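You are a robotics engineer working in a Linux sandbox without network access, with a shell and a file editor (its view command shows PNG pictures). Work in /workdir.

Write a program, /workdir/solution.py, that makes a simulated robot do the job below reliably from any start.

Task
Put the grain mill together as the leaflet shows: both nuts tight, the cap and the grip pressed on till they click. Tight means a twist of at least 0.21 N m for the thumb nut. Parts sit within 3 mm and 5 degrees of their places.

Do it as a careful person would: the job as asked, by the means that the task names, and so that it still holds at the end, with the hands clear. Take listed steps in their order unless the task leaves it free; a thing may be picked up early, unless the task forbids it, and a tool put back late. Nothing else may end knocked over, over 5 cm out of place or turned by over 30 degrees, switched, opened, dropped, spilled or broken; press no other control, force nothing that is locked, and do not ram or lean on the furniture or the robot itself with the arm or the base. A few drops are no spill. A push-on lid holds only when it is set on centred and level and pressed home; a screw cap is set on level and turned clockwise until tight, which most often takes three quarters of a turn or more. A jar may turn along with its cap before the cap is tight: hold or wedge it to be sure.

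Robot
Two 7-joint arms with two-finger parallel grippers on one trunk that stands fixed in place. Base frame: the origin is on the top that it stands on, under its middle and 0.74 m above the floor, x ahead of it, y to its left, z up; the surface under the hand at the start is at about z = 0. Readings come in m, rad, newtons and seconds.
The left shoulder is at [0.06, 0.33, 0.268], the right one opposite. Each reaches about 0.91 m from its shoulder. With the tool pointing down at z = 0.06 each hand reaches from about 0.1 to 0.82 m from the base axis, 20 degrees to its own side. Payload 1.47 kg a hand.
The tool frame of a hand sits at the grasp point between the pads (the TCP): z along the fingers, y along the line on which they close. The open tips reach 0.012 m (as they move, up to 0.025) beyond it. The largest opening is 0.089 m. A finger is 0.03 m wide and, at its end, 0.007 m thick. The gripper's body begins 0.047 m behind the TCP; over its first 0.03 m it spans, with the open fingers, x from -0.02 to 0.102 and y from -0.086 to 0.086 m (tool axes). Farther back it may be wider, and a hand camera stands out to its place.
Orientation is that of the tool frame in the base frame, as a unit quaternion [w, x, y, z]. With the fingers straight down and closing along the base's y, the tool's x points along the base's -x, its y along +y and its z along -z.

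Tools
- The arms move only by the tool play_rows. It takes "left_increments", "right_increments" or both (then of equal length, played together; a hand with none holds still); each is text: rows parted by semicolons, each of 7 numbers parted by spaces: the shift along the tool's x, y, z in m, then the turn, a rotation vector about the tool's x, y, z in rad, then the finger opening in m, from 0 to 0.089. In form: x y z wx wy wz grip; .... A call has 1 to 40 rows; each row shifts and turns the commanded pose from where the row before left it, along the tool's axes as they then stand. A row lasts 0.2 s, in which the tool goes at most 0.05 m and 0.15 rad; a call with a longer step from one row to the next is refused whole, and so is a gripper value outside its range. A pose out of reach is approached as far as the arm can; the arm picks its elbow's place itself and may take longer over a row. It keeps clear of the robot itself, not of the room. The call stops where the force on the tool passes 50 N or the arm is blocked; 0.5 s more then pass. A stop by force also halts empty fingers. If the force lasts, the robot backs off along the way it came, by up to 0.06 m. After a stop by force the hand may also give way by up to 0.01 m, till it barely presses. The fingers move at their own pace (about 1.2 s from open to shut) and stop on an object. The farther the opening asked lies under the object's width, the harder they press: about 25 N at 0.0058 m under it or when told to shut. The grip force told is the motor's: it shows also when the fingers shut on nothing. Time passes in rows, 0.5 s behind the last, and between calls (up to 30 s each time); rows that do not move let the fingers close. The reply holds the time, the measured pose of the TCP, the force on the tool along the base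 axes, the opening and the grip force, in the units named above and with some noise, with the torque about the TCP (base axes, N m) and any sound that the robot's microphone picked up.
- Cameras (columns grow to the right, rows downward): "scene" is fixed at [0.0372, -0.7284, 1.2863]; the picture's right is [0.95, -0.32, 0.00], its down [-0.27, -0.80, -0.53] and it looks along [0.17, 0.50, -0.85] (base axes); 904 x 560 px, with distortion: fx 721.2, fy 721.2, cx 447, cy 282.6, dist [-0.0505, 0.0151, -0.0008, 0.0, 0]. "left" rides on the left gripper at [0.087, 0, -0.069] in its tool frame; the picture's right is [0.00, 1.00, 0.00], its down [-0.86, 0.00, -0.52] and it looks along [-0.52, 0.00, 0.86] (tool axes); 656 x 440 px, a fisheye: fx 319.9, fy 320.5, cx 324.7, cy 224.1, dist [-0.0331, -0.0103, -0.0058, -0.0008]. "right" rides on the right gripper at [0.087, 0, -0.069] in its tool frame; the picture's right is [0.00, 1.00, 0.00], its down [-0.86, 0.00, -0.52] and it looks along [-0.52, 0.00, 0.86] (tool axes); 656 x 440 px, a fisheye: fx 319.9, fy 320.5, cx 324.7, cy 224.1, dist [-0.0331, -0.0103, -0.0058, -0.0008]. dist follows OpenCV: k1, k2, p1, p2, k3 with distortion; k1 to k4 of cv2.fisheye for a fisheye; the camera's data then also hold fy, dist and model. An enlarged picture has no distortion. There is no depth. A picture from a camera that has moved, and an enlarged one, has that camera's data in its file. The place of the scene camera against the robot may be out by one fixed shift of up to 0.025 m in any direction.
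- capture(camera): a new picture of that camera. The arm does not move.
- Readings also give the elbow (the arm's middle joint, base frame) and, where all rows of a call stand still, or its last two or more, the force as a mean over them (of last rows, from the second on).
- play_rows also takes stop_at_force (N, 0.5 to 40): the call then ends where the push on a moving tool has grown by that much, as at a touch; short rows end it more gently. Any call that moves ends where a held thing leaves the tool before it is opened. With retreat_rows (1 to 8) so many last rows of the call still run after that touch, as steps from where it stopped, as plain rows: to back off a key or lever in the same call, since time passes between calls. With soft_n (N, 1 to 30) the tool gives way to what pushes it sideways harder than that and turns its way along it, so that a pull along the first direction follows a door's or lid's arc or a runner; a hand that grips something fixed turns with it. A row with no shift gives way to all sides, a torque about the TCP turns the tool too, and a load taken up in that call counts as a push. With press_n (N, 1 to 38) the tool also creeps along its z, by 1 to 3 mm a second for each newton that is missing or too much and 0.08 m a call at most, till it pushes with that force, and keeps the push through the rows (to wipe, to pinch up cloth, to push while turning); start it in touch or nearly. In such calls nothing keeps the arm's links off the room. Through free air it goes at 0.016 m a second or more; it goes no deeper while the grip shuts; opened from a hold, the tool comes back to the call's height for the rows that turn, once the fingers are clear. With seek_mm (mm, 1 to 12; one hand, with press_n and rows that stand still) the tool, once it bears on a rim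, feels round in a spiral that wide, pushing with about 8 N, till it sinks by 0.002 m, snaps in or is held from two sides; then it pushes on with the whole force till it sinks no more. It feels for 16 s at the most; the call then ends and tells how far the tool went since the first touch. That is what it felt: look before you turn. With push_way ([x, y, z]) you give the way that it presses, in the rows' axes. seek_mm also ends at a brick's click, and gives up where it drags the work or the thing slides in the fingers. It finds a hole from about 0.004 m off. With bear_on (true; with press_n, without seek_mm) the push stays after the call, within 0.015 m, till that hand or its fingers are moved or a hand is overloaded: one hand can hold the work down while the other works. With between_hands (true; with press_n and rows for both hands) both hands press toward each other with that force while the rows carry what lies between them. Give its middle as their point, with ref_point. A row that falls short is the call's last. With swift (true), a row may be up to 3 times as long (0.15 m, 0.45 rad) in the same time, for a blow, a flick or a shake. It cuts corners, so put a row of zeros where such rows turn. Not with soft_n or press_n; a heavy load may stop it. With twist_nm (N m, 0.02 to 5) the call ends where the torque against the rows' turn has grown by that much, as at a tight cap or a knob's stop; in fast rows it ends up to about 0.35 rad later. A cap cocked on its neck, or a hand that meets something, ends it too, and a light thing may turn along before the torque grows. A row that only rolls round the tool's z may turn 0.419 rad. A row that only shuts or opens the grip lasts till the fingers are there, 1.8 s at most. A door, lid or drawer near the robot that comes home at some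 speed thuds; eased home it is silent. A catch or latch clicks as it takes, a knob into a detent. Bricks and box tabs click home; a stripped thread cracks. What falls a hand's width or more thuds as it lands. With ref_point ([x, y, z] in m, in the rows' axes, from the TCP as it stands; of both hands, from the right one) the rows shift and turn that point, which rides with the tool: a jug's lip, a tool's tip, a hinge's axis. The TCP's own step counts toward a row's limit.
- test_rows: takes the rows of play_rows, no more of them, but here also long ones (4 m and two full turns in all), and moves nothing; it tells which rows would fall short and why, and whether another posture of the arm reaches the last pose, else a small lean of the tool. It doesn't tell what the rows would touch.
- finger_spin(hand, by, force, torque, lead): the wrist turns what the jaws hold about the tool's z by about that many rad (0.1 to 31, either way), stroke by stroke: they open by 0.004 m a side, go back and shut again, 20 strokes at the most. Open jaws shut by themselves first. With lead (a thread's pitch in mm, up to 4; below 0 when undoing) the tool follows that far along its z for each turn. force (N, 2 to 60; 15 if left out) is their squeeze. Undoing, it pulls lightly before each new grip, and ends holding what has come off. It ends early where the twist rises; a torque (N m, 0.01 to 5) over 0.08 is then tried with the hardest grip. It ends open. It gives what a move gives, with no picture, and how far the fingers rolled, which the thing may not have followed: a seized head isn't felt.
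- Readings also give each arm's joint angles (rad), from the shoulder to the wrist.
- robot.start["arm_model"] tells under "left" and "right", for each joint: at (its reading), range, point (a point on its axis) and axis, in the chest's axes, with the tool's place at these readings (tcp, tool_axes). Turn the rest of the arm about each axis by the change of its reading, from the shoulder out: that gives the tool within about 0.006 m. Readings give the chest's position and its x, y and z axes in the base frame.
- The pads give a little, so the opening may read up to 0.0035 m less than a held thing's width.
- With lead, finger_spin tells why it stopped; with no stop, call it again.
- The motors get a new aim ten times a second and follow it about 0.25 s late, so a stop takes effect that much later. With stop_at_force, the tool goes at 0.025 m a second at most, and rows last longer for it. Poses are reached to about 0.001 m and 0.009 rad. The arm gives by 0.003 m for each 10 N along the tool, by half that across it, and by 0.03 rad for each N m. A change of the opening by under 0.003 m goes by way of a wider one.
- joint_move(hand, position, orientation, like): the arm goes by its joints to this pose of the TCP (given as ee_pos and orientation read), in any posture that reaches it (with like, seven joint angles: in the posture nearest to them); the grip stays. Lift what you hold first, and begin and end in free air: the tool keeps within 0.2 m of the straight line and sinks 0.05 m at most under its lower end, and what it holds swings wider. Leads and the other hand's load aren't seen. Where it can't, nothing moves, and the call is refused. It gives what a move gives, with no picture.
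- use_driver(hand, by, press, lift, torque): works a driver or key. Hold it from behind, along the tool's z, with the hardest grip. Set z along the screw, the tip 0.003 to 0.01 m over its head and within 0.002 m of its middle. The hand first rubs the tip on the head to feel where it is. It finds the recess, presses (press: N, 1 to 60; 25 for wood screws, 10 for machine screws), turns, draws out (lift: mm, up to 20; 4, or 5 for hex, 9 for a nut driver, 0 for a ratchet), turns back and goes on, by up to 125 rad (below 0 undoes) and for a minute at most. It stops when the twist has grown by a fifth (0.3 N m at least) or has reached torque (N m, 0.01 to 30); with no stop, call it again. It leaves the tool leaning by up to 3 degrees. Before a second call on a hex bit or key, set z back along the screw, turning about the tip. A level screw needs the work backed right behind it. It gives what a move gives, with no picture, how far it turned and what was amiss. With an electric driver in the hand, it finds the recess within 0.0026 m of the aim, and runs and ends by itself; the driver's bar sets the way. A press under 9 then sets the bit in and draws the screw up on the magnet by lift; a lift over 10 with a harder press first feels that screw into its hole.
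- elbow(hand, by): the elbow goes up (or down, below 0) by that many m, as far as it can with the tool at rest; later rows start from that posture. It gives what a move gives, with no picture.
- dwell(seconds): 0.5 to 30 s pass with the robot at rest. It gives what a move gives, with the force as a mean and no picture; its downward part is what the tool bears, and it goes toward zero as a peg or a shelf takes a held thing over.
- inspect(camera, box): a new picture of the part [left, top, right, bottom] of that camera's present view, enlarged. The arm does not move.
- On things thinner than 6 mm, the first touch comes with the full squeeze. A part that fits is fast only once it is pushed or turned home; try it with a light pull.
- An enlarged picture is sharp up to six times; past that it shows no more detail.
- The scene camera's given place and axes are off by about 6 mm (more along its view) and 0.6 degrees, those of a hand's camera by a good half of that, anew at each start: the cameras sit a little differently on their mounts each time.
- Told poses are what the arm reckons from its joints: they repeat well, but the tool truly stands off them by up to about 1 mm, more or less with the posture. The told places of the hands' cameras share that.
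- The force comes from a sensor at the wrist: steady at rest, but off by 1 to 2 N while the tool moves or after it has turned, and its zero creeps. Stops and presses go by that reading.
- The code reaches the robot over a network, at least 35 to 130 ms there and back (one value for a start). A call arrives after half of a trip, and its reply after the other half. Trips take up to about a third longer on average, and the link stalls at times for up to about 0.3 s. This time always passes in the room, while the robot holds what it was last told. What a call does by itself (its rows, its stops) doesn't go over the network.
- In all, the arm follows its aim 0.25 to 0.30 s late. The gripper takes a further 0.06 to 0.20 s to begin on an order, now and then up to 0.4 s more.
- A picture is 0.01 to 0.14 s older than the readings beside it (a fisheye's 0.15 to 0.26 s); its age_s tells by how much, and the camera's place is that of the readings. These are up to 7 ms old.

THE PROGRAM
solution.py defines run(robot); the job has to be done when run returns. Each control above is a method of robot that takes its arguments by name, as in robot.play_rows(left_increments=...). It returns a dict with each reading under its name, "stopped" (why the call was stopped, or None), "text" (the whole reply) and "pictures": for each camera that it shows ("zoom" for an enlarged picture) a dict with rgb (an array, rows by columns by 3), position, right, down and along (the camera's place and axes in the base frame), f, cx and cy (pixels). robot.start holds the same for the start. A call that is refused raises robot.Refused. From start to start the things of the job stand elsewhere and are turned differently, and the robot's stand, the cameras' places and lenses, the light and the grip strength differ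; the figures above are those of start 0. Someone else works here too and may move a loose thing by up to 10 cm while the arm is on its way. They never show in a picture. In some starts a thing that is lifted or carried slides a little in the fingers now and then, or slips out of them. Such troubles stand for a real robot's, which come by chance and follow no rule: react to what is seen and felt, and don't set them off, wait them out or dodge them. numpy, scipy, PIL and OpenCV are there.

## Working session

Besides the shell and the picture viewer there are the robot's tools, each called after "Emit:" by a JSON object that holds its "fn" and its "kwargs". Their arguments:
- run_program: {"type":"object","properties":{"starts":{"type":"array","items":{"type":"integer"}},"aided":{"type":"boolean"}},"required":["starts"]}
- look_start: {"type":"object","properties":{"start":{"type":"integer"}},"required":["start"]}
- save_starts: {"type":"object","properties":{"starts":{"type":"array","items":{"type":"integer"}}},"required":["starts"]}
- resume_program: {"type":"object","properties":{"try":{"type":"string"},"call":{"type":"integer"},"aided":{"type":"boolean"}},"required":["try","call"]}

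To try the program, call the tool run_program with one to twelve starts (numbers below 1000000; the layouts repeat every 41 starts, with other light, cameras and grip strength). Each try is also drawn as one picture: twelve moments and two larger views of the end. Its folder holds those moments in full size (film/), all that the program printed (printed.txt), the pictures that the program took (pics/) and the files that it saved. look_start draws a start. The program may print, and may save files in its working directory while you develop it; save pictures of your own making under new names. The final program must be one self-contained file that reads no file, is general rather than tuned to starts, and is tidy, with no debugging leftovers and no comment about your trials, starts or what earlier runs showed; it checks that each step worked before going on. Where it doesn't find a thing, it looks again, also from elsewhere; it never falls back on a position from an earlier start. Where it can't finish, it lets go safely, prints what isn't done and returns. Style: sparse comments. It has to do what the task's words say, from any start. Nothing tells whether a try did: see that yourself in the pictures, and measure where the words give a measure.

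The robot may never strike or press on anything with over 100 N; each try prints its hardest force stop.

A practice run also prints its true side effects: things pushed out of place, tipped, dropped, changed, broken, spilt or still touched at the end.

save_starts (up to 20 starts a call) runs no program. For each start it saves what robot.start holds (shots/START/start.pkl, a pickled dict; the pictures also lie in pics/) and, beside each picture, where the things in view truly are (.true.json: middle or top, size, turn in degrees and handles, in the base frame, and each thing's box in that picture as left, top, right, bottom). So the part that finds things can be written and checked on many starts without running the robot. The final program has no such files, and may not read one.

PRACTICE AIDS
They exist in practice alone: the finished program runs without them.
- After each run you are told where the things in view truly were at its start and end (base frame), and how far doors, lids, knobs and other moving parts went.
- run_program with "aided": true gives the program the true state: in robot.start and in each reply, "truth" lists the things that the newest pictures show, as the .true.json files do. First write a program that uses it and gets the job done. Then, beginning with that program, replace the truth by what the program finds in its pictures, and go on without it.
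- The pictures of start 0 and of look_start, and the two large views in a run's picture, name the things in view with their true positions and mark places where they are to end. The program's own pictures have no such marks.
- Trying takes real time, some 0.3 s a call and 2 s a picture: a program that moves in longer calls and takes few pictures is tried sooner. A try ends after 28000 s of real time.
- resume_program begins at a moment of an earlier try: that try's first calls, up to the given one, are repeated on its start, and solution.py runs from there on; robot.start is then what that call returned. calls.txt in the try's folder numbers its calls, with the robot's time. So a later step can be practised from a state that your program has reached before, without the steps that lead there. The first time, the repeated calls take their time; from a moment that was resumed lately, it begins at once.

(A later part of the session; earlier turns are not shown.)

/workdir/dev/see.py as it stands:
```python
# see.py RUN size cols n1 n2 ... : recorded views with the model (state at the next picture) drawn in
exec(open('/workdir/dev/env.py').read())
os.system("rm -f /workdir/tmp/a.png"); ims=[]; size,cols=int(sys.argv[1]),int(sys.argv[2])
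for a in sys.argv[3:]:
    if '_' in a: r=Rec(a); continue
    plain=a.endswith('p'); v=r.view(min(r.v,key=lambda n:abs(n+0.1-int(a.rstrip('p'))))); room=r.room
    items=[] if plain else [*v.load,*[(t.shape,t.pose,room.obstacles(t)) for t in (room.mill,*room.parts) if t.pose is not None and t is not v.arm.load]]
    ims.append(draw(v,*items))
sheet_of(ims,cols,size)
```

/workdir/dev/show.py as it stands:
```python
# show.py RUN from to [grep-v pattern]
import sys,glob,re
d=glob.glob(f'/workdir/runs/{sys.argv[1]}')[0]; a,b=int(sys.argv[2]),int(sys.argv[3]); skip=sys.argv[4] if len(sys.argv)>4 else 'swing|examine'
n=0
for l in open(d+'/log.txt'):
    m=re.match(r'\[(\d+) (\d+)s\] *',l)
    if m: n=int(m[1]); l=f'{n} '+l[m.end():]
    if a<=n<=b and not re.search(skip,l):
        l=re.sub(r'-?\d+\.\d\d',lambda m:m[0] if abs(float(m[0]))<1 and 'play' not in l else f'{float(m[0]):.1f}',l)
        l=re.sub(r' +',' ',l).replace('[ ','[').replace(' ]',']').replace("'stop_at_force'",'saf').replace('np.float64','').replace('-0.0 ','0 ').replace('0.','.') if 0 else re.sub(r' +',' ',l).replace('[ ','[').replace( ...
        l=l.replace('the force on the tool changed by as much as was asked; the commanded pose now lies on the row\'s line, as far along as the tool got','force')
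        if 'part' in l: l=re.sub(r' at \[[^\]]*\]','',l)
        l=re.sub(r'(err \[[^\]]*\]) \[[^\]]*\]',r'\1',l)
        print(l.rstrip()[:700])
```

Emit:
{"fn": "run_program", "kwargs": {"starts": [1,2,3,4,5,6,7,9], "aided": true}}

```text
start 1: the program ran to its end; ended at 1868 s after 990 calls; force stops 2, the hardest at 56 N; side effects: none; picture: runs/013_start1/film.png
truly, at the start (base frame, m): meal drawer middle [0.272, 0.252, 0.019], turned 113.0 degrees; bearing bush middle [0.39, 0.11, 0.012], turned 67.0 degrees; bed stone middle [0.497, 0.152, 0.009], turned 18.0 degrees; spindle middle [0.243, -0.195, 0.09], turned -79.0 degrees; runner stone middle [0.149, 0.457, 0.01], turned -72.0 degrees; feed worm middle [0.375, 0.004, 0.011], turned -163.0 degrees; stone case middle [0.311, 0.435, 0.027], turned -99.0 degrees; grain hopper middle [0.539, 0.303, 0.023], turned 41.0 degrees; bridge bar middle [0.318, -0.268, 0.026], turned -79.0 degrees; pillar middle [0.259, -0.279, 0.053], turned -79.0 degrees; pillar middle [0.273, -0.352, 0.053], turned -79.0 degrees; crank middle [0.085, -0.199, 0.015], turned 118.0 degrees; thumb nut middle [0.399, -0.084, 0.008], turned -151.0 degrees; thumb nut middle [0.337, -0.108, 0.008], turned 57.0 degrees; spindle cap middle [0.413, -0.138, 0.008], turned 103.0 degrees; crank grip middle [0.121, -0.038, 0.025], turned 167.0 degrees
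truly, at the end (base frame, m): meal drawer middle [0.169, 0.033, 0.027], turned -87.0 degrees; bearing bush middle [0.39, 0.11, 0.012], turned 67.0 degrees; bed stone middle [0.497, 0.152, 0.009], turned 18.0 degrees; spindle middle [0.243, -0.195, 0.09], turned -79.0 degrees; runner stone middle [0.149, 0.457, 0.01], turned -72.0 degrees; feed worm middle [0.375, 0.004, 0.011], turned -163.0 degrees; stone case middle [0.311, 0.435, 0.027], turned -99.0 degrees; grain hopper middle [0.539, 0.303, 0.023], turned 41.0 degrees; bridge bar middle [0.318, -0.268, 0.026], turned -79.0 degrees; pillar middle [0.259, -0.279, 0.053], turned -79.0 degrees; pillar middle [0.273, -0.352, 0.053], turned -79.0 degrees; crank middle [0.085, -0.199, 0.015], turned 118.0 degrees; thumb nut middle [0.399, -0.084, 0.008], turned -151.0 degrees; thumb nut middle [0.337, -0.108, 0.008], turned 57.0 degrees; spindle cap middle [0.413, -0.138, 0.008], turned 103.0 degrees; crank grip middle [0.481, 0.464, 0.025], turned 32.0 degrees
FAIL Trouble('meal drawer: it was not found')
END 2972 0

start 2: the program ran to its end; ended at 1292 s after 535 calls; force stops 0; side effects: pressed on the robot itself with the arm or base; picture: runs/013_start2/film.png
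truly, at the start (base frame, m): meal drawer middle [0.49, -0.015, 0.019], turned -179.0 degrees; bearing bush middle [0.606, -0.036, 0.012], turned 147.0 degrees; bed stone middle [0.269, 0.286, 0.009], turned -119.0 degrees; spindle middle [0.414, -0.304, 0.09], turned -84.0 degrees; runner stone middle [0.292, 0.074, 0.01], turned -4.0 degrees; feed worm middle [0.36, 0.062, 0.011], turned 48.0 degrees; stone case middle [0.379, 0.257, 0.027], turned 80.0 degrees; grain hopper middle [0.525, 0.321, 0.023], turned -1.0 degrees; bridge bar middle [0.482, -0.382, 0.026], turned -84.0 degrees; pillar middle [0.423, -0.388, 0.053], turned -84.0 degrees; pillar middle [0.431, -0.463, 0.053], turned -84.0 degrees; crank middle [0.287, -0.31, 0.017], turned 149.0 degrees; thumb nut middle [0.483, -0.162, 0.008], turned -121.0 degrees; thumb nut middle [0.281, -0.38, 0.008], turned -148.0 degrees; spindle cap middle [0.159, -0.105, 0.008], turned -44.0 degrees; crank grip middle [0.261, -0.569, 0.025], turned -108.0 degrees
truly, at the end (base frame, m): meal drawer middle [0.342, -0.116, 0.027], turned -90.0 degrees; bearing bush middle [0.358, -0.115, 0.062], turned 149.0 degrees; bed stone middle [0.358, -0.115, 0.071], turned -90.0 degrees; spindle middle [0.358, -0.114, 0.13], turned -91.0 degrees; runner stone middle [0.358, -0.114, 0.091], turned 178.0 degrees; feed worm middle [0.357, -0.114, 0.112], turned 179.0 degrees; stone case middle [0.357, -0.115, 0.089], turned -90.0 degrees; grain hopper middle [0.356, -0.116, 0.131], turned -89.0 degrees; bridge bar middle [0.358, -0.114, 0.166], turned -90.0 degrees; pillar middle [0.359, -0.043, 0.115], turned 15.0 degrees; pillar middle [0.358, -0.187, 0.115], turned 90.0 degrees; crank middle [0.357, -0.152, 0.193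], turned -91.0 degrees; thumb nut middle [0.358, -0.187, 0.179], turned -24.0 degrees; thumb nut middle [0.358, -0.043, 0.179], turned -85.0 degrees; spindle cap middle [0.358, -0.114, 0.208], turned 167.0 degrees; crank grip middle [0.356, -0.19, 0.221], turned 162.0 degrees
END 2126 16

start 3: the program ran to its end; ended at 363 s after 240 calls; force stops 0; side effects: mill drawer is still touched; picture: runs/013_start3/film.png
truly, at the start (base frame, m): meal drawer middle [0.446, 0.221, 0.019], turned 86.0 degrees; bearing bush middle [0.303, 0.044, 0.012], turned 172.0 degrees; bed stone middle [0.227, 0.307, 0.009], turned -75.0 degrees; spindle middle [0.244, -0.135, 0.09], turned -92.0 degrees; runner stone middle [-0.003, 0.422, 0.01], turned -67.0 degrees; feed worm middle [-0.045, 0.227, 0.011], turned -178.0 degrees; stone case middle [0.199, 0.452, 0.027], turned -82.0 degrees; grain hopper middle [0.499, 0.41, 0.023], turned -8.0 degrees; bridge bar middle [0.301, -0.222, 0.026], turned -92.0 degrees; pillar middle [0.241, -0.219, 0.053], turned -92.0 degrees; pillar middle [0.238, -0.294, 0.053], turned -92.0 degrees; crank middle [0.359, -0.29, 0.015], turned 85.0 degrees; thumb nut middle [0.023, -0.125, 0.008], turned -121.0 degrees; thumb nut middle [0.098, -0.116, 0.008], turned -179.0 degrees; spindle cap middle [0.11, -0.193, 0.008], turned 59.0 degrees; crank grip middle [0.238, -0.049, 0.025], turned 121.0 degrees
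truly, at the end (base frame, m): meal drawer middle [0.402, 0.539, 0.018], turned 4.0 degrees; bearing bush middle [0.303, 0.044, 0.012], turned 172.0 degrees; bed stone middle [0.227, 0.307, 0.009], turned -75.0 degrees; spindle middle [0.244, -0.135, 0.09], turned -92.0 degrees; runner stone middle [-0.003, 0.422, 0.01], turned -67.0 degrees; feed worm middle [-0.045, 0.227, 0.011], turned -178.0 degrees; stone case middle [0.199, 0.452, 0.027], turned -82.0 degrees; grain hopper middle [0.499, 0.41, 0.023], turned -8.0 degrees; bridge bar middle [0.301, -0.222, 0.026], turned -92.0 degrees; pillar middle [0.241, -0.219, 0.053], turned -92.0 degrees; pillar middle [0.238, -0.294, 0.053], turned -92.0 degrees; crank middle [0.359, -0.29, 0.015], turned 85.0 degrees; thumb nut middle [0.023, -0.125, 0.008], turned -121.0 degrees; thumb nut middle [0.098, -0.116, 0.008], turned -179.0 degrees; spindle cap middle [0.11, -0.193, 0.008], turned 59.0 degrees; crank grip middle [0.238, -0.049, 0.025], turned 121.0 degrees
FAIL Trouble('meal drawer: the fingers met something on their way to it')
END 586 0

start 4: the program ran to its end; ended at 1887 s after 1322 calls; force stops 0; side effects: none; picture: runs/013_start4/film.png
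truly, at the start (base frame, m): meal drawer middle [0.59, 0.151, 0.019], turned 138.0 degrees; bearing bush middle [0.49, -0.038, 0.012], turned 47.0 degrees; bed stone middle [0.253, 0.279, 0.009], turned 144.0 degrees; spindle middle [0.404, -0.194, 0.09], turned -72.0 degrees; runner stone middle [0.181, 0.38, 0.01], turned 59.0 degrees; feed worm middle [0.415, 0.161, 0.011], turned 95.0 degrees; stone case middle [0.382, 0.4, 0.027], turned -73.0 degrees; grain hopper middle [0.656, 0.393, 0.023], turned -27.0 degrees; bridge bar middle [0.488, -0.256, 0.026], turned -72.0 degrees; pillar middle [0.431, -0.275, 0.053], turned -72.0 degrees; pillar middle [0.454, -0.346, 0.053], turned -72.0 degrees; crank middle [0.195, 0.078, 0.015], turned 65.0 degrees; thumb nut middle [0.252, 0.198, 0.008], turned 33.0 degrees; thumb nut middle [0.138, -0.027, 0.008], turned -101.0 degrees; spindle cap middle [0.178, -0.195, 0.008], turned 115.0 degrees; crank grip middle [0.187, -0.096, 0.025], turned -5.0 degrees
truly, at the end (base frame, m): meal drawer middle [0.342, 0.035, 0.027], turned -90.0 degrees; bearing bush middle [0.358, 0.034, 0.062], turned 108.0 degrees; bed stone middle [0.358, 0.034, 0.071], turned -90.0 degrees; spindle middle [0.321, -0.299, 0.012], turned 109.0 degrees; runner stone middle [0.181, 0.38, 0.01], turned 59.0 degrees; feed worm middle [0.415, 0.161, 0.011], turned 95.0 degrees; stone case middle [0.382, 0.4, 0.027], turned -73.0 degrees; grain hopper middle [0.656, 0.393, 0.023], turned -27.0 degrees; bridge bar middle [0.488, -0.256, 0.026], turned -72.0 degrees; pillar middle [0.431, -0.275, 0.053], turned -72.0 degrees; pillar middle [0.454, -0.346, 0.053], turned -72.0 degrees; crank middle [0.267, -0.47, 0.015], turned -40.0 degrees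; thumb nut middle [0.252, 0.198, 0.008], turned 33.0 degrees; thumb nut middle [0.48, 0.501, 0.008], turned -63.0 degrees; spindle cap middle [0.178, -0.195, 0.008], turned 115.0 degrees; crank grip middle [0.187, -0.096, 0.025], turned -5.0 degrees
FAIL Trouble('spindle: it was not found')
END 3018 3

start 5: the program ran to its end; ended at 1278 s after 540 calls; force stops 0; side effects: none; picture: runs/013_start5/film.png
truly, at the start (base frame, m): meal drawer middle [0.616, 0.079, 0.019], turned 95.0 degrees; bearing bush middle [0.484, 0.111, 0.012], turned -7.0 degrees; bed stone middle [0.33, 0.133, 0.009], turned 94.0 degrees; spindle middle [0.413, -0.295, 0.09], turned -80.0 degrees; runner stone middle [0.136, 0.207, 0.01], turned -84.0 degrees; feed worm middle [0.489, -0.168, 0.011], turned -36.0 degrees; stone case middle [0.371, 0.286, 0.027], turned -97.0 degrees; grain hopper middle [0.534, 0.244, 0.023], turned 72.0 degrees; bridge bar middle [0.487, -0.368, 0.026], turned -80.0 degrees; pillar middle [0.427, -0.379, 0.053], turned -80.0 degrees; pillar middle [0.441, -0.452, 0.053], turned -80.0 degrees; crank middle [0.474, -0.046, 0.015], turned 178.0 degrees; thumb nut middle [0.216, -0.064, 0.008], turned -100.0 degrees; thumb nut middle [0.194, -0.515, 0.008], turned -112.0 degrees; spindle cap middle [0.304, -0.209, 0.008], turned 72.0 degrees; crank grip middle [0.176, -0.229, 0.025], turned 63.0 degrees
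truly, at the end (base frame, m): meal drawer middle [0.342, -0.064, 0.027], turned -90.0 degrees; bed stone middle [0.358, -0.066, 0.071], turned -90.0 degrees; spindle middle [0.358, -0.064, 0.13], turned -88.0 degrees; runner stone middle [0.358, -0.064, 0.091], turned 2.0 degrees; feed worm middle [0.359, -0.064, 0.112], turned -88.0 degrees; stone case middle [0.358, -0.066, 0.089], turned 90.0 degrees; grain hopper middle [0.359, -0.066, 0.131], turned 27.0 degrees; bridge bar middle [0.358, -0.065, 0.166], turned -90.0 degrees; pillar middle [0.357, -0.137, 0.115], turned -90.0 degrees; crank middle [0.36, -0.102, 0.193], turned -88.0 degrees; thumb nut middle [0.358, -0.137, 0.179], turned -24.0 degrees; thumb nut middle [0.358, 0.007, 0.179], turned -112.0 degrees; spindle cap middle [0.358, -0.065, 0.208], turned 57.0 degrees; crank grip middle [0.361, -0.141, 0.221], turned 39.0 degrees
END 2112 16

start 6: the program ran to its end; ended at 449 s after 257 calls; force stops 0; side effects: none; picture: runs/013_start6/film.png
truly, at the start (base frame, m): meal drawer middle [0.362, 0.112, 0.019], turned -141.0 degrees; bearing bush middle [0.18, -0.281, 0.012], turned 33.0 degrees; bed stone middle [0.056, 0.112, 0.009], turned 39.0 degrees; spindle middle [0.309, -0.295, 0.09], turned -92.0 degrees; runner stone middle [0.171, 0.089, 0.01], turned -142.0 degrees; feed worm middle [0.521, 0.047, 0.011], turned -131.0 degrees; stone case middle [0.222, 0.32, 0.027], turned 125.0 degrees; grain hopper middle [0.448, 0.274, 0.023], turned -8.0 degrees; bridge bar middle [0.366, -0.382, 0.026], turned -92.0 degrees; pillar middle [0.306, -0.38, 0.053], turned -92.0 degrees; pillar middle [0.303, -0.455, 0.053], turned -92.0 degrees; crank middle [0.098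, -0.061, 0.015], turned 64.0 degrees; thumb nut middle [0.375, -0.072, 0.008], turned 161.0 degrees; thumb nut middle [0.148, -0.415, 0.008], turned -46.0 degrees; spindle cap middle [0.441, -0.408, 0.008], turned -81.0 degrees; crank grip middle [0.102, -0.206, 0.025], turned -61.0 degrees
truly, at the end (base frame, m): meal drawer middle [0.242, -0.066, 0.027], turned -90.0 degrees; bearing bush middle [0.18, -0.281, 0.012], turned 33.0 degrees; bed stone middle [0.056, 0.112, 0.009], turned 39.0 degrees; spindle middle [0.309, -0.295, 0.09], turned -92.0 degrees; runner stone middle [0.165, 0.111, 0.01], turned 170.0 degrees; feed worm middle [0.521, 0.047, 0.011], turned -131.0 degrees; stone case middle [0.222, 0.32, 0.027], turned 125.0 degrees; grain hopper middle [0.448, 0.274, 0.023], turned -8.0 degrees; bridge bar middle [0.366, -0.382, 0.026], turned -92.0 degrees; pillar middle [0.306, -0.38, 0.053], turned -92.0 degrees; pillar middle [0.303, -0.455, 0.053], turned -92.0 degrees; crank middle [0.139, -0.595, 0.015], turned -80.0 degrees; thumb nut middle [0.411, -0.028, 0.008], turned 143.0 degrees; thumb nut middle [0.148, -0.415, 0.008], turned -46.0 degrees; spindle cap middle [0.441, -0.408, 0.008], turned -81.0 degrees; crank grip middle [0.375, 0.144, 0.025], turned -41.0 degrees
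FAIL Trouble('meal drawer: no hand can take it')
END 676 0

start 7: the program ran to its end; ended at 1178 s after 511 calls; force stops 0; side effects: none; picture: runs/013_start7/film.png
truly, at the start (base frame, m): meal drawer middle [0.564, 0.199, 0.019], turned 135.0 degrees; bearing bush middle [0.449, 0.2, 0.012], turned 22.0 degrees; bed stone middle [0.122, 0.103, 0.009], turned -51.0 degrees; spindle middle [0.392, -0.131, 0.09], turned -84.0 degrees; runner stone middle [0.233, 0.239, 0.01], turned -116.0 degrees; feed worm middle [0.465, -0.002, 0.011], turned -175.0 degrees; stone case middle [0.333, 0.451, 0.027], turned -96.0 degrees; grain hopper middle [0.546, 0.46, 0.023], turned -77.0 degrees; bridge bar middle [0.46, -0.21, 0.026], turned -84.0 degrees; pillar middle [0.401, -0.216, 0.053], turned -84.0 degrees; pillar middle [0.408, -0.29, 0.053], turned -84.0 degrees; crank middle [0.373, -0.37, 0.019], turned -86.0 degrees; thumb nut middle [0.437, 0.057, 0.008], turned 31.0 degrees; thumb nut middle [0.105, -0.212, 0.008], turned -75.0 degrees; spindle cap middle [0.188, -0.066, 0.008], turned -83.0 degrees; crank grip middle [0.337, -0.036, 0.025], turned 95.0 degrees
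truly, at the end (base frame, m): meal drawer middle [0.292, 0.085, 0.027], turned -90.0 degrees; bearing bush middle [0.308, 0.085, 0.062], turned -58.0 degrees; bed stone middle [0.308, 0.085, 0.071], turned -90.0 degrees; spindle middle [0.308, 0.086, 0.13], turned -91.0 degrees; runner stone middle [0.308, 0.086, 0.091], turned 179.0 degrees; feed worm middle [0.308, 0.086, 0.112], turned 89.0 degrees; stone case middle [0.307, 0.084, 0.089], turned -90.0 degrees; grain hopper middle [0.307, 0.085, 0.131], turned 162.0 degrees; bridge bar middle [0.308, 0.085, 0.166], turned -90.0 degrees; pillar middle [0.308, 0.157, 0.115], turned -15.0 degrees; pillar middle [0.309, 0.013, 0.115], turned 135.0 degrees; crank middle [0.308, 0.048, 0.193], turned -91.0 degrees; thumb nut middle [0.308, 0.013, 0.179], turned 61.0 degrees; thumb nut middle [0.308, 0.157, 0.179], turned -45.0 degrees; spindle cap middle [0.308, 0.086, 0.208], turned -37.0 degrees; crank grip middle [0.307, 0.01, 0.221], turned -130.0 degrees
END 1997 16

start 9: the program ran to its end; ended at 589 s after 374 calls; force stops 0; side effects: none; picture: runs/013_start9/film.png
truly, at the start (base frame, m): meal drawer middle [0.545, 0.147, 0.019], turned -73.0 degrees; bearing bush middle [0.144, -0.157, 0.012], turned 154.0 degrees; bed stone middle [0.228, 0.167, 0.009], turned 35.0 degrees; spindle middle [0.367, -0.218, 0.09], turned -88.0 degrees; runner stone middle [0.124, 0.164, 0.01], turned -125.0 degrees; feed worm middle [0.353, 0.139, 0.011], turned 137.0 degrees; stone case middle [0.301, 0.394, 0.027], turned -108.0 degrees; grain hopper middle [0.498, 0.401, 0.023], turned 165.0 degrees; bridge bar middle [0.43, -0.3, 0.026], turned -88.0 degrees; pillar middle [0.37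, -0.302, 0.053], turned -88.0 degrees; pillar middle [0.373, -0.377, 0.053], turned -88.0 degrees; crank middle [0.294, -0.386, 0.019], turned 180.0 degrees; thumb nut middle [0.118, -0.213, 0.008], turned -47.0 degrees; thumb nut middle [0.216, -0.432, 0.008], turned -19.0 degrees; spindle cap middle [0.434, -0.058, 0.008], turned 90.0 degrees; crank grip middle [0.238, -0.182, 0.025], turned -89.0 degrees
truly, at the end (base frame, m): meal drawer middle [0.292, -0.016, 0.027], turned -90.0 degrees; bearing bush middle [0.309, -0.015, 0.062], turned -100.0 degrees; bed stone middle [0.308, -0.015, 0.071], turned 90.0 degrees; spindle middle [0.308, -0.014, 0.13], turned -90.0 degrees; runner stone middle [0.124, 0.164, 0.01], turned -125.0 degrees; feed worm middle [0.353, 0.139, 0.011], turned 137.0 degrees; stone case middle [0.301, 0.394, 0.027], turned -108.0 degrees; grain hopper middle [0.498, 0.401, 0.023], turned 165.0 degrees; bridge bar middle [0.43, -0.3, 0.026], turned -88.0 degrees; pillar middle [0.37, -0.303, 0.053], turned -88.0 degrees; pillar middle [0.373, -0.377, 0.053], turned -88.0 degrees; crank middle [0.294, -0.386, 0.019], turned 180.0 degrees; thumb nut middle [0.118, -0.213, 0.008], turned -47.0 degrees; thumb nut middle [0.216, -0.432, 0.008], turned -19.0 degrees; spindle cap middle [0.434, -0.058, 0.008], turned 90.0 degrees; crank grip middle [0.238, -0.182, 0.025], turned -89.0 degrees
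FAIL Trouble('runner stone: the fingers met something on their way to it')
END 927 4
```

```bash
cd /workdir; for s in 1 2 3 4 5 6 7 9; do echo "--- $s"; grep -h -E 'TROUBLE|REFUSED' runs/013_start$s/log.txt | cut -c1-170 | sed "s/'assemble', //; s/'fit_part', //g" | head -5; done; cat runs/013_start2/printed.txt | head; ls runs/013_start2 | head -30 | tr '\n' ' '
```

```text
--- 1
[118 205s] TROUBLE meal drawer Trouble('the left arm was held up') ['push_home', 'move', 'follow', '<genexpr>', 'play']
[136 236s] TROUBLE meal drawer Trouble('the right arm was held up') ['pick', 'pick', 'move', 'follow', '<genexpr>', 'play']
[140 240s] TROUBLE meal drawer Lost('it slipped out of the fingers') ['recover', 'recover', 'retreat', 'move', 'follow', '<genexpr>', 'play', 'arrive']
[317 579s] TROUBLE meal drawer Lost('it was not found') ['assemble']
[481 892s] TROUBLE meal drawer Lost('it was not found') ['assemble']
--- 2
[178 320s] TROUBLE bed stone Lost('it slipped out of the fingers') ['go', 'travel', 'swing', 'swing', 'arrive']
--- 3
[111 187s] TROUBLE meal drawer Lost('the fingers met something on their way to it') ['pick', 'pick']
[129 210s] TROUBLE meal drawer Lost('the fingers met something on their way to it') ['pick', 'pick']
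[147 233s] TROUBLE meal drawer Lost('the fingers met something on their way to it') ['pick', 'pick']
[166 264s] TROUBLE meal drawer Lost('the fingers met something on their way to it') ['pick', 'pick']
[183 290s] TROUBLE meal drawer Lost('the fingers met something on their way to it') ['pick', 'pick']
--- 4
[120 213s] TROUBLE meal drawer Lost('it slipped out of the fingers') ['pick', 'pick', 'move', 'follow', '<genexpr>', 'play', 'arrive']
[234 443s] TROUBLE spindle Trouble('it does not go down to its seat') ['insert', 'lower']
[264 486s] TROUBLE spindle Lost('it is no longer where it was') ['pick', 'pick', 'track']
[441 724s] TROUBLE spindle Lost('it was not found') ['assemble']
[615 957s] TROUBLE spindle Lost('it was not found') ['assemble']
--- 5
[248 436s] TROUBLE stone case Lost('it is no longer where it was') ['make_room', '<genexpr>', 'move_aside', 'pick', 'pick', 'track']
--- 6
[135 229s] TROUBLE meal drawer Lost('it did not go in to its stop') ['push_home']
[196 363s] TROUBLE meal drawer Trouble('no hand can take it to its place') ['fit_part']
[218 407s] TROUBLE meal drawer Trouble('no hand can take it') ['make_room']
[225 416s] TROUBLE meal drawer Trouble('no hand can take it') ['make_room']
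[233 424s] TROUBLE meal drawer Trouble('no hand can take it') ['make_room']
--- 7
--- 9
[95 146s] TROUBLE meal drawer Trouble('it does not go into the slot') ['slide_in']
[118 188s] TROUBLE meal drawer Lost('it slipped out of the fingers') ['pick', 'pick', 'move', 'follow', '<genexpr>', 'play', 'arrive']
[248 414s] TROUBLE runner stone Lost('the fingers met something on their way to it') ['pick', 'pick']
[266 440s] TROUBLE runner stone Lost('the fingers met something on their way to it') ['pick', 'pick']
[284 464s] TROUBLE runner stone Lost('the fingers met something on their way to it') ['pick', 'pick']
END 2126 16
calls.txt film film.png log.txt pics printed.txt solution.py start.pkl state_130.pkl state_150.pkl state_178.pkl state_190.pkl state_212.pkl state_234.pkl state_256.pkl state_280.pkl state_301.pkl state_325.pkl state_348.pkl state_369.pkl state_391.pkl state_429.pkl state_452.pkl state_475.pkl state_504.pkl state_84.pkl views.pkl 
```

```bash
cd /workdir; python dev/show.py 013_start1 108 140 'examine|swing|judge' | cut -c1-330
```

```text
108 play left 5 {} True err [-0.3 1. 0.5] F [-1.9 0.8 -0.7] w 80.7 part [-46.0 -129.0 83.6] [0.1 -0.2 0.2]
109 sight_load 0.82 [-0.6 0.13 1.5] [0.09 -0.48 0.03] w 80.7
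110 play left 14 {saf: 6} True err [-0.1 0.7 0.3] F [0.3 -0.3 -0.5] w 80.7 part [-45.6 -128.7 28.4] [0.1 -0.3 0.3]
111 play left 12 {saf: 6} True err [-0.2 0.7 0.1] F [0.1 0. -0.3] w 80.7 part [-3.9 -126.9 9.6] [0.0 0.1 -2.8]
112 play left 14 {saf: 6} True err [0.2 1.7 0.1] F [0.1 0.3 -1.4] w 80.7 part [-1.7 -72.4 9.6] [0.1 -0.1 0.1]
113 play left 1 {} True at [170.4 37.2 38.3] err [0.4 1.5 0.1] F [-0.1 0.1 -0.5] w 88.9
114 play left 5 {} True at [170.6 36.3 84.] err [0.2 0.8 0.8] F [0. 0. -0.6] w 88.9
115 play left 4 {} True at [114.3 81.8 111.5] err [0.3 1.1 -0.3] F [0. 0.1 -0.8] w 88.9
116 play left 7 {} True at [117.2 81.2 266.2] err [0.0 1.3 0.6] F [-0.1 0.1 -0.3] w 88.9
118 . play_rows {} left hand out of reach, approached as far as the arm can: row 6 (row 6: the arm would meet the robot's body; short by 0.09 m and 0.0 rad)
118 TROUBLE meal drawer Trouble('the left arm was held up') ['assemble', 'fit_part', 'fit_part', 'push_home', 'move', 'follow', '<genexpr>', 'play']
119 play left 1 {} True at [86. 35.4 123.6] err [0. 0. 0.] F [1.5 -0.4 -1.3] w 12.1
120 play left 1 {} True at [86. 35.4 123.6] err [0. 0. 0.] F [1.3 -0.3 -1.] w 12.1
121 play left 7 {} True at [86.2 34.1 275.2] err [0.1 -0.6 0.2] F [1.4 -0.3 -0.7] w 12.1
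122 play left 1 {} True at [86.1 34. 275.2] err [-0.0 -0.7 0.2] F [1.3 -0.5 -0.8] w 88.9
123 play right 1 {} True at [269.8 -579.5 397.6] err [-0.3 0.4 0.1] F [1.2 -1. 0.2] w 88.9
124 play right 1 {} True at [269.8 -579.5 397.6] err [-0.3 0.4 0.1] F [1.3 -0.7 0.] w 88.9
125 play right 1 {} True at [269.8 -579.5 397.6] err [-0.3 0.4 0.1] F [1.4 -0.8 0.] w 88.9
125 ===== meal drawer
125 PLAN meal drawer ('right', 0, (5.2), (5.1), -180, -180)
130 track meal drawer (185.4 36.6 9.3 h-90.0 l0.1)
132 play right 6 {} True at [171.2 36.4 81.9] err [1.0 -0.2 0.3] F [1.7 -0.5 0.7] w 88.9
133 track meal drawer (186.0 36.6 9.2 h-89.8 l0.1)
134 play right 12 {saf: 6} True at [170.9 36.4 36.3] err [-0.0 -0.2 -0.2] F [0.3 0.1 -0.3] w 88.9
135 play right 1 {} True at [170.9 36.4 36.5] err [-0.0 -0.2 -0.1] F [0.4 -0.7 1.1] w 80.7
136 . play_rows {} stops so far: 1, the hardest at 50 N | stopped in row 6 (right hand): the force on the tool passed its limit at 50 N (the readings are from after the stop); the commanded pose is now the measured one
136 TROUBLE meal drawer Trouble('the right arm was held up') ['assemble', 'fit_part', 'fit_part', 'pick', 'pick', 'move', 'follow', '<genexpr>', 'play']
137 . play_rows {} stops so far: 1, the hardest at 50 N
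137 play left 1 {} True at [269.6 473.6 423.6] err [-0.5 -0.7 -0.3] F [1.9 -0.3 -0.7] w 88.9
138 . play_rows {} stops so far: 1, the hardest at 50 N
138 play left 1 {} True at [269.6 473.6 423.6] err [-0.5 -0.7 -0.3] F [1.6 -0.4 -0.6] w 88.9
139 . play_rows {} stops so far: 1, the hardest at 50 N
139 play left 1 {} True at [269.6 473.6 423.6] err [-0.5 -0.7 -0.3] F [1.8 -0.4 -0.5] w 88.9
140 . play_rows {} stops so far: 1, the hardest at 50 N | stopped in row 2 (right hand): the held thing left the tool; the commanded pose is now the measured one
140 TROUBLE meal drawer Lost('it slipped out of the fingers') ['assemble', 'recover', 'recover', 'retreat', 'move', 'follow', '<genexpr>', 'play', 'arrive']
```

```bash
cd /workdir; python dev/show.py 013_start2 150 192 'examine|judge' | cut -c1-260; echo; python dev/show.py 013_start3 96 113 'examine|swing' | cut -c1-260
```

```text
150 sight_fitted bearing bush 0.72 [-0.24 -0.84 50.0] [-0.94 1.3 -75.0]
150 ===== bed stone
150 PLAN bed stone None
150 PLAN bed stone None
150 PLAN bed stone ('left', 5, (1.7), (5.4), -140, -150)
151 swing right True [270. -580. 398.] q [-0.87 -0.48 -0. 2. 0. 1.6 -0.87] dq 0.0
152 swing left True [280. 274. 287.] q [-0.44 -0.76 0.6 2.4 0.16 1.7 2.4] dq 0.01
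153 track bed stone (268.9 286.8 0.54 h-118.5 l0.0)
155 play left 7 {} True at [281.7 275.1 70.] err [-0.3 0.7 0.3] F [-0.1 0. 0.2] w 70.0
156 track bed stone (268.0 286.7 0.53 h-118.6 l0.0)
157 play left 12 {saf: 6} True at [269.1 285.3 27.4] err [-0.8 0.5 -0.0] F [-0.1 -0.2 0.1] w 70.0
158 play left 1 {} True at [269.3 285.2 27.7] err [-0.6 0.3 0.3] F [0.1 -0.1 0.2] w 58.0
159 play left 13 {} True err [-0.9 -0.1 0.4] F [0.4 0.1 -1.1] w 58.0 part [-390.6 -81.4 260.7] [-0.2 -0.1 -28.2]
160 swing left True [125. 88. 210.] q [0.24 -0.11 0.63 2.3 0.44 1.8 -0.19] dq 0.01
161 swing left True [183. -44. 287.] q [1.1 -0.14 0.01 2.0 0.3 1.5 -2.2] dq 0.02
162 sight_load 1.0 [-1.2 -0.18 -0.15] [-0.13 -0.04 0.12] w 58.0
163 play left 7 {} True err [-0.2 0.4 -0.5] F [0.2 0.1 -1.3] w 58.0 part [-71.9 -176.7 41.6] [0.2 0.1 10.0]
164 . play_rows {saf: 4} stopped in row 16 (left hand): force
164 play left 17 {saf: 4} False err [0.0 -0.3 3.4] F [-0.4 -0.1 0.4] w 58.0 part [-72.9 -192.9 0.4] [0.2 0.1 10.0]
165 play left 1 {} True at [166.6 -42.4 27.5] err [0.0 -0.3 -0.1] F [-0.4 0. 0.3] w 70.0
166 play left 5 {} True at [181.9 -43.4 69.3] err [-0.0 -0.0 -0.5] F [-0.2 -0.3 -0.1] w 70.0
167 play left 1 {} True at [182.9 -44.2 69.4] err [-0.1 -0.4 0.2] F [-0.2 0.1 -0.3] w 70.0
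168 play left 9 {} True at [182. -42.6 287.3] err [-1.0 1.2 0.4] F [0.2 -0.2 0.2] w 70.0
168 PLAN bed stone ('left', 5, (1.7), (5.4), -140, -150)
169 swing left True [276. -40. 377.] q [0.71 -0.09 0.16 1.7 0.29 1.6 -0.56] dq 0.15
170 swing left True [165. -43. 284.] q [-0. -0.7 1. 2.1 0.57 1.4 1.5] dq 0.02
171 track bed stone (165.2 -42.4 0.55 h99.9 l0.2)
173 play left 7 {} True at [164.5 -42.1 70.1] err [-0.6 0.4 0.5] F [-0.5 0. 0.8] w 70.0
174 track bed stone (165.1 -41.9 0.43 h99.9 l0.1)
175 play left 12 {saf: 6} True at [164.4 -41.6 24.9] err [-0.7 0.4 0.5] F [0.1 0.5 0.1] w 70.0
176 play left 1 {} True at [164.3 -41.6 25.] err [-0.8 0.4 0.6] F [0.2 -0.2 0.8] w 58.0
177 . play_rows {} heard: thud
177 play left 13 {} True err [-0.7 -0.2 0.7] F [-0.1 0.2 0.] w 57.2 part [-72.4 -193.8 260.8] [-0.2 0.0 -170.1]
178 . joint_move {'hand': 'left'} stopped (left hand): the held thing left the tool; the commanded pose is now the measured one
178 TROUBLE bed stone Lost('it slipped out of the fingers') ['assemble', 'fit_part', 'fit_part', 'go', 'travel', 'swing', 'swing', 'arrive']
179 play left 1 {} True at [163.7 -45.8 295.9] err [-4.5 -0.7 -1.9] F [0.1 0.2 -0.2] w 58.0
180 play left 1 {} True at [163.7 -45.8 295.9] err [-4.5 -0.7 -1.9] F [-0.1 0.2 0.1] w 58.0
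181 play left 1 {} True at [163.7 -45.8 295.8] err [-4.5 -0.7 -2.] F [0. 0.2 0.] w 88.8
182 play right 1 {} True at [269.5 -580.2 397.5] err [-0.5 -0.2 0.] F [0.4 0.1 -0.2] w 88.8
183 play right 1 {} True at [269.5 -580.2 397.5] err [-0.5 -0.2 0.] F [0.4 -0.1 -0.3] w 88.8
184 play right 1 {} True at [269.5 -580.2 397.5] err [-0.5 -0.2 0.] F [0.5 -0.2 -0.1] w 88.8
185 swing left True [270. 318. 457.] q [0.06 -0.76 -0. 2.0 0. 1.9 0.06] dq 0.0
186 swing right True [374. -277. 350.] q [0.17 -0.54 -0. 2.2 -0. 1.5 -0.88] dq 0.0
187 swing right True [168. -45. 300.] q [1.2 -0.6 0.02 2.4 0.01 1.4 -0.9] dq 0.03
188 track runner stone (292.5 73.0 0.34 h85.9 l0.0)
190 ===== bed stone
190 PLAN bed stone ('left', 5, (1.7), (5.4), -140, -150)
191 swing right True [373. -277. 349.] q [0.16 -0.54 0.01 2.2 0. 1.5 -0.89] dq 0.01
192 swing right True [270. -580. 398.] q [-0.87 -0.48 0. 2.0 0. 1.6 -0.87] dq 0.0

96 play left 1 {} True at [453. 259.4 37.] err [0.1 -0.1 -0.1] F [0.2 0.1 0.4] w 4.8
97 play left 13 {} True err [-0.8 0.5 -0.9] F [-0.3 -0.2 -1.5] w 4.8 part [-137.6 225.7 259.4] [0.4 -0.1 175.6]
99 sight_load 0.77 [-0.7 0.16 0.66] [0.33 -0.14 0.21] w 4.8
100 play left 7 {} True err [0.5 -0.1 0.1] F [-0.3 0. -0.7] w 4.8 part [-454.4 168.4 44.5] [0.6 -0.3 89.7]
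101 . play_rows {saf: 4} stopped in row 16 (left hand): force
101 play left 16 {saf: 4} False err [0.2 0.1 3.2] F [-0.1 -0.1 0.1] w 4.8 part [-453.9 168.1 0.6] [0.6 0.1 90.1]
102 play left 1 {} True at [412.7 522.5 36.9] err [-0.3 -0.2 -0.1] F [0. 0. -0.2] w 16.8
103 play left 5 {} True at [412.9 522.8 81.7] err [-0.3 -0.1 -0.3] F [0. 0. -0.1] w 16.8
104 play left 1 {} True at [412.6 523.6 80.7] err [-0.2 0.2 -0.4] F [0.1 -0.1 -0.1] w 16.8
105 play left 9 {} True at [412.7 523.2 296.3] err [-0.1 -0.2 0.2] F [0.2 0.1 -0.2] w 16.8
105 PLAN meal drawer ('left', 13, (9.5), (13.8), -90, -180)
107 judge meal drawer 0.56 [0.22 -1.2 0.13] [-0.04 0.04 -0.14]
107 track meal drawer (375.5 537.4 0.13 h-0.0 l0.0)
109 play left 7 {} True at [337.8 470.1 71.5] err [0.1 -0.1 -0.2] F [0. 0.1 0.5] w 16.0
110 judge meal drawer 0.72 [-0.57 0.45 0.35] [-0.04 0. 0.56]
110 track meal drawer (374.9 537.9 0.47 h0.5 l0.1)
111 . play_rows {saf: 6} stopped in row 4 (left hand): force
111 play left 13 {saf: 6} False at [338.1 478. 65.9] err [0.6 -24.1 25.7] F [0.1 0.5 1.4] w 16.0
111 TROUBLE meal drawer Lost('the fingers met something on their way to it') ['assemble', 'fit_part', 'fit_part', 'pick', 'pick']
112 play left 1 {} True at [337.8 477.4 65.7] err [0.1 0.4 0.7] F [-0.8 0.6 3.8] w 27.7
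113 play left 1 {} True at [337.8 477.4 65.7] err [0.1 0.4 0.7] F [-0.7 0.6 4.] w 27.7
```

```bash
cd /workdir; python dev/show.py 013_start4 113 133 'examine|swing|judge' | cut -c1-260; echo; python dev/show.py 013_start4 198 245 'examine|swing|judge' | cut -c1-260
```

```text
114 track meal drawer (582.1 141.0 0.48 h138.3 l0.1)
116 play left 7 {} True at [592. 153.3 72.2] err [-0.0 1.0 -0.6] F [-0.4 -0.4 -0.4] w 88.3
117 track meal drawer (581.8 141.3 0.19 h138.4 l0.1)
118 play left 13 {saf: 6} True at [591.6 153.8 27.5] err [-0.1 1.2 -0.0] F [0. 0.3 0.] w 88.3
119 play left 1 {} True at [591.5 153.4 27.8] err [-0.2 0.8 0.3] F [-0.2 0.7 2.2] w 80.8
120 . play_rows {} heard: thud
120 TROUBLE meal drawer Lost('it slipped out of the fingers') ['assemble', 'fit_part', 'fit_part', 'pick', 'pick', 'move', 'follow', '<genexpr>', 'play', 'arrive']
121 play left 1 {} True at [591.4 152.5 287.2] err [-0.5 0.8 -0.2] F [-0.1 -0.1 0.1] w 88.3
122 play left 1 {} True at [591.4 152.5 287.3] err [-0.5 0.8 -0.1] F [-0.1 0.1 0.] w 88.3
123 play left 1 {} True at [591.4 152.5 287.3] err [-0.5 0.8 -0.1] F [-0.1 0.3 0.] w 88.3
124 play left 1 {} True at [591.4 152.5 287.3] err [-0.5 0.8 -0.1] F [-0.1 0.1 -0.1] w 88.3
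125 play right 1 {} True at [270.2 -579.8 397.2] err [0.2 0.3 -0.3] F [0.5 0.1 1.3] w 45.6
126 play right 1 {} True at [270.2 -579.8 397.2] err [0.2 0.3 -0.3] F [0.6 0.3 1.3] w 45.6
127 play right 1 {} True at [270.2 -579.8 397.2] err [0.2 0.3 -0.3] F [0.7 0.1 1.2] w 88.8
129 track feed worm (415.2 161.2 -0.08 h4.6 l0.0)
131 ===== meal drawer
131 PLAN meal drawer ('left', 5, (1.0), (3.4), -134, 0)
133 track meal drawer (580.0 139.7 0.43 h135.9 l0.0)

198 play right 1 {} True at [358.9 34.8 88.8] err [0.4 0.4 0.0] F [0.2 0.5 0.] w 70.1
199 play right 5 {} True at [358.8 34.6 134.1] err [0.3 0.2 0.3] F [0.2 0.2 -0.3] w 70.1
201 play right 5 {} True at [358. 34.5 275.5] err [-0.5 0.1 0.5] F [0.4 0.1 -0.2] w 88.8
202 sight_fitted bed stone 0.88 [-0.43 0.58 62.2] [0.1 -0.12 0.38]
202 ===== spindle
202 PLAN spindle ('right', 0, (0.0), (0.0), -72, -90)
204 track spindle (404.6 -192.3 10.9 h-72.7 l0.6)
206 play right 6 {} True at [405.2 -194.6 203.2] err [0.1 -0.5 0.5] F [0.8 2.2 2.1] w 18.9
207 track spindle (403.4 -192.1 11.0 h-72.5 l0.8)
208 play right 13 {saf: 6} True at [404.9 -193.3 157.5] err [0.3 0.5 -0.3] F [0.1 -0.1 -0.5] w 18.9
209 play right 1 {} True at [404.9 -193.2 158.7] err [0.3 0.6 0.9] F [-0.1 0. -0.2] w 7.2
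210 play right 12 {} True err [0.1 0.4 0.0] F [0.2 0. -1.4] w 7.2 part [227.3 45.6 258.8] [-0.2 -0.1 18.2]
213 sight_load 0.83 [0.15 -0.12 0.88] [0.04 -0.19 0.39] w 7.2
214 play right 5 {} True err [0.2 0.2 0.3] F [0.5 0.3 -0.4] w 7.2 part [-0.3 0.8 102.3] [0.2 0.0 0.0]
215 sight_mill 0.71 [0.44 -0.09 0.1] [0.01 -0.03 -0.11]
216 sight_load 0.85 [-0.18 -0.14 1.1] [0.06 -0.09 0.65] w 7.2
217 . play_rows {saf: 5} stopped in row 14 (right hand): force
217 play right 23 {saf: 5} False err [0.5 0.5 27.7] F [-0.1 -0.1 0.6] w 7.2 part [-0.6 0.6 74.2] [0.1 0.1 0.1]
218 sight_load 0.87 [-0.47 -0.13 1.4] [0.12 0.1 0.81] w 7.2
219 . play_rows {'press_n': 8, 'seek_mm': 3} the right tool went since the first touch: [-0.023, -0.006, -0.008]
219 play right 4 {'press_n': 8, 'seek_mm': 3} True err [-1.4 0.3 -1.] F [1.4 0.1 7.4] w 7.2 part [-0.6 -0.2 73.1] [0.5 0.2 -1.]
220 . play_rows {saf: 5} stopped in row 5 (right hand): force
220 play right 13 {saf: 5} False err [-1.2 0.4 26.9] F [0.7 -0.3 0.6] w 6.7 part [-0.8 -1. 73.2] [0.1 0.2 0.8]
221 sight_load 0.72 [-0.81 -0.15 1.4] [-0.01 0.84 1.1] w 6.7
222 play right 17 {'press_n': 4} True err [-0.8 0.1 0.5] F [0.3 0. 2.9] w 6.7 part [-1.8 -3.1 73.5] [-0.4 0.8 0.5]
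223 . play_rows {saf: 5} stopped in row 4 (right hand): force
223 play right 13 {saf: 5} False err [-0.7 0.3 26.4] F [-0.8 0.3 2.5] w 6.7 part [-1.2 -1.6 73.1] [-0.4 0.3 0.1]
224 sight_load 0.71 [-1.1 -0.09 1.6] [0.26 1.3 0.94] w 6.7
225 . play_rows {'press_n': 8, 'seek_mm': 3} the right tool went since the first touch: [-0.024, -0.003, -0.008]
225 play right 4 {'press_n': 8, 'seek_mm': 3} True err [-1.8 -0.1 -0.5] F [1.5 -0.6 7.4] w 6.7 part [0.2 -1.2 72.1] [0.5 0.1 -1.0]
226 . play_rows {saf: 5} stopped in row 4 (right hand): force
226 play right 12 {saf: 5} False err [-0.9 0.8 25.7] F [-0.3 0.6 0.3] w 6.7 part [-1.7 -1.6 72.2] [-0.2 0.4 0.8]
227 sight_load 0.63 [-1.5 -0.13 1.4] [0.19 1.3 1.1] w 6.7
228 play right 17 {'press_n': 4} True err [-1.1 0.6 0.8] F [0.3 0.9 2.6] w 6.7 part [-1.4 -3.5 72.6] [-0.5 0.5 1.0]
229 . play_rows {saf: 5} stopped in row 4 (right hand): force
229 play right 12 {saf: 5} False err [-0.4 0.5 25.5] F [-0.6 0.7 0.8] w 6.7 part [-0.5 -2.5 72.5] [-0.8 0.0 0.0]
230 sight_load 0.72 [-1.7 -0.07 1.3] [0.33 1.2 1.0] w 6.7
231 . play_rows {'press_n': 8, 'seek_mm': 3} the right tool went since the first touch: [-0.022, -0.008, -0.007]
231 play right 4 {'press_n': 8, 'seek_mm': 3} True err [-1.9 -0.5 -0.2] F [1.5 -1.4 6.9] w 6.7 part [1.6 -1.6 71.7] [0.4 -0.3 -1.1]
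232 . play_rows {saf: 5} stopped in row 3 (right hand): force
232 play right 11 {saf: 5} False err [-0.9 0.6 24.4] F [0.9 1.3 0.3] w 6.7 part [-1.4 -1.7 71.7] [-0.3 0.3 0.9]
233 sight_load 0.72 [-2.0 -0.12 0.86] [0.15 0.76 1.4] w 6.7
234 play right 17 {'press_n': 4} True err [-1.6 0.7 0.7] F [0.4 1.1 2.3] w 6.7 part [0.7 -3.8 72.1] [-0.4 -0.3 0.7]
234 TROUBLE spindle Trouble('it does not go down to its seat') ['assemble', 'fit_part', 'fit_part', 'insert', 'lower']
235 play left 1 {} True at [269.7 475.5 422.8] err [-0.3 -0.3 -0.7] F [-1.3 -1.1 -0.9] w 88.8
236 play left 1 {} True at [269.7 475.5 422.8] err [-0.3 -0.3 -0.7] F [-1.3 -1.2 -1.] w 88.8
237 play left 1 {} True at [269.7 475.5 422.8] err [-0.3 -0.3 -0.7] F [-1.5 -0.9 -1.1] w 88.8
238 play right 1 {} True err [-0.8 0.6 0.9] F [-1.3 0.8 4.4] w 6.7 part [0.8 -2.6 72.3] [-0.3 -0.3 -0.6]
239 play right 1 {} True err [-0.1 0.7 0.] F [-1.6 1.7 2.8] w 6.7 part [1.7 -1.9 72.1] [0.3 -0.6 -1.4]
240 play right 1 {} True err [-0.3 -0.3 -0.4] F [-1. 0. 3.7] w 6.7 part [1.8 -2.3 71.9] [-0.5 -0.4 0.0]
241 play right 1 {} True err [0.7 -0.3 -1.] F [0.7 0. 3.5] w 6.7 part [2.0 -2.6 72.1] [-0.4 -0.5 0.5]
242 play right 1 {} True err [-0.4 0.4 -0.2] F [-0.6 1.3 3.6] w 6.7 part [2.1 -2.0 72.1] [-0.2 -0.6 -0.6]
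243 play right 1 {} True err [0. 0. -0.8] F [-0.7 0.9 2.5] w 6.7 part [2. -1.8 72.1] [0.3 -0.2 -1.1]
244 play right 1 {} True err [0.6 -0.7 -1.2] F [0.1 0. 1.3] w 6.7 part [2. -2.1 72.2] [-0.8 0. -0.1]
245 play right 1 {} True err [0.3 -0.5 -1.8] F [0.1 0.1 -0.1] w 6.7 part [0.3 -3.7 72.3] [-0.8 0.7 0.5]
```

```bash
cd /workdir; sed -i "s/r'-?\\\\d+\\\\.\\\\d\\\\d',/r'-?\\\\d+\\\\.\\\\d\\\\d(?!\\\\d)',/" dev/show.py; grep -n "re.sub(r'-" dev/show.py | cut -c1-60; python dev/see.py 520 3 013_start4 215 218 233
```

```text
9:        l=re.sub(r'-?\d+\.\d\d(?!\d)',lambda m:m[0] if abs
```

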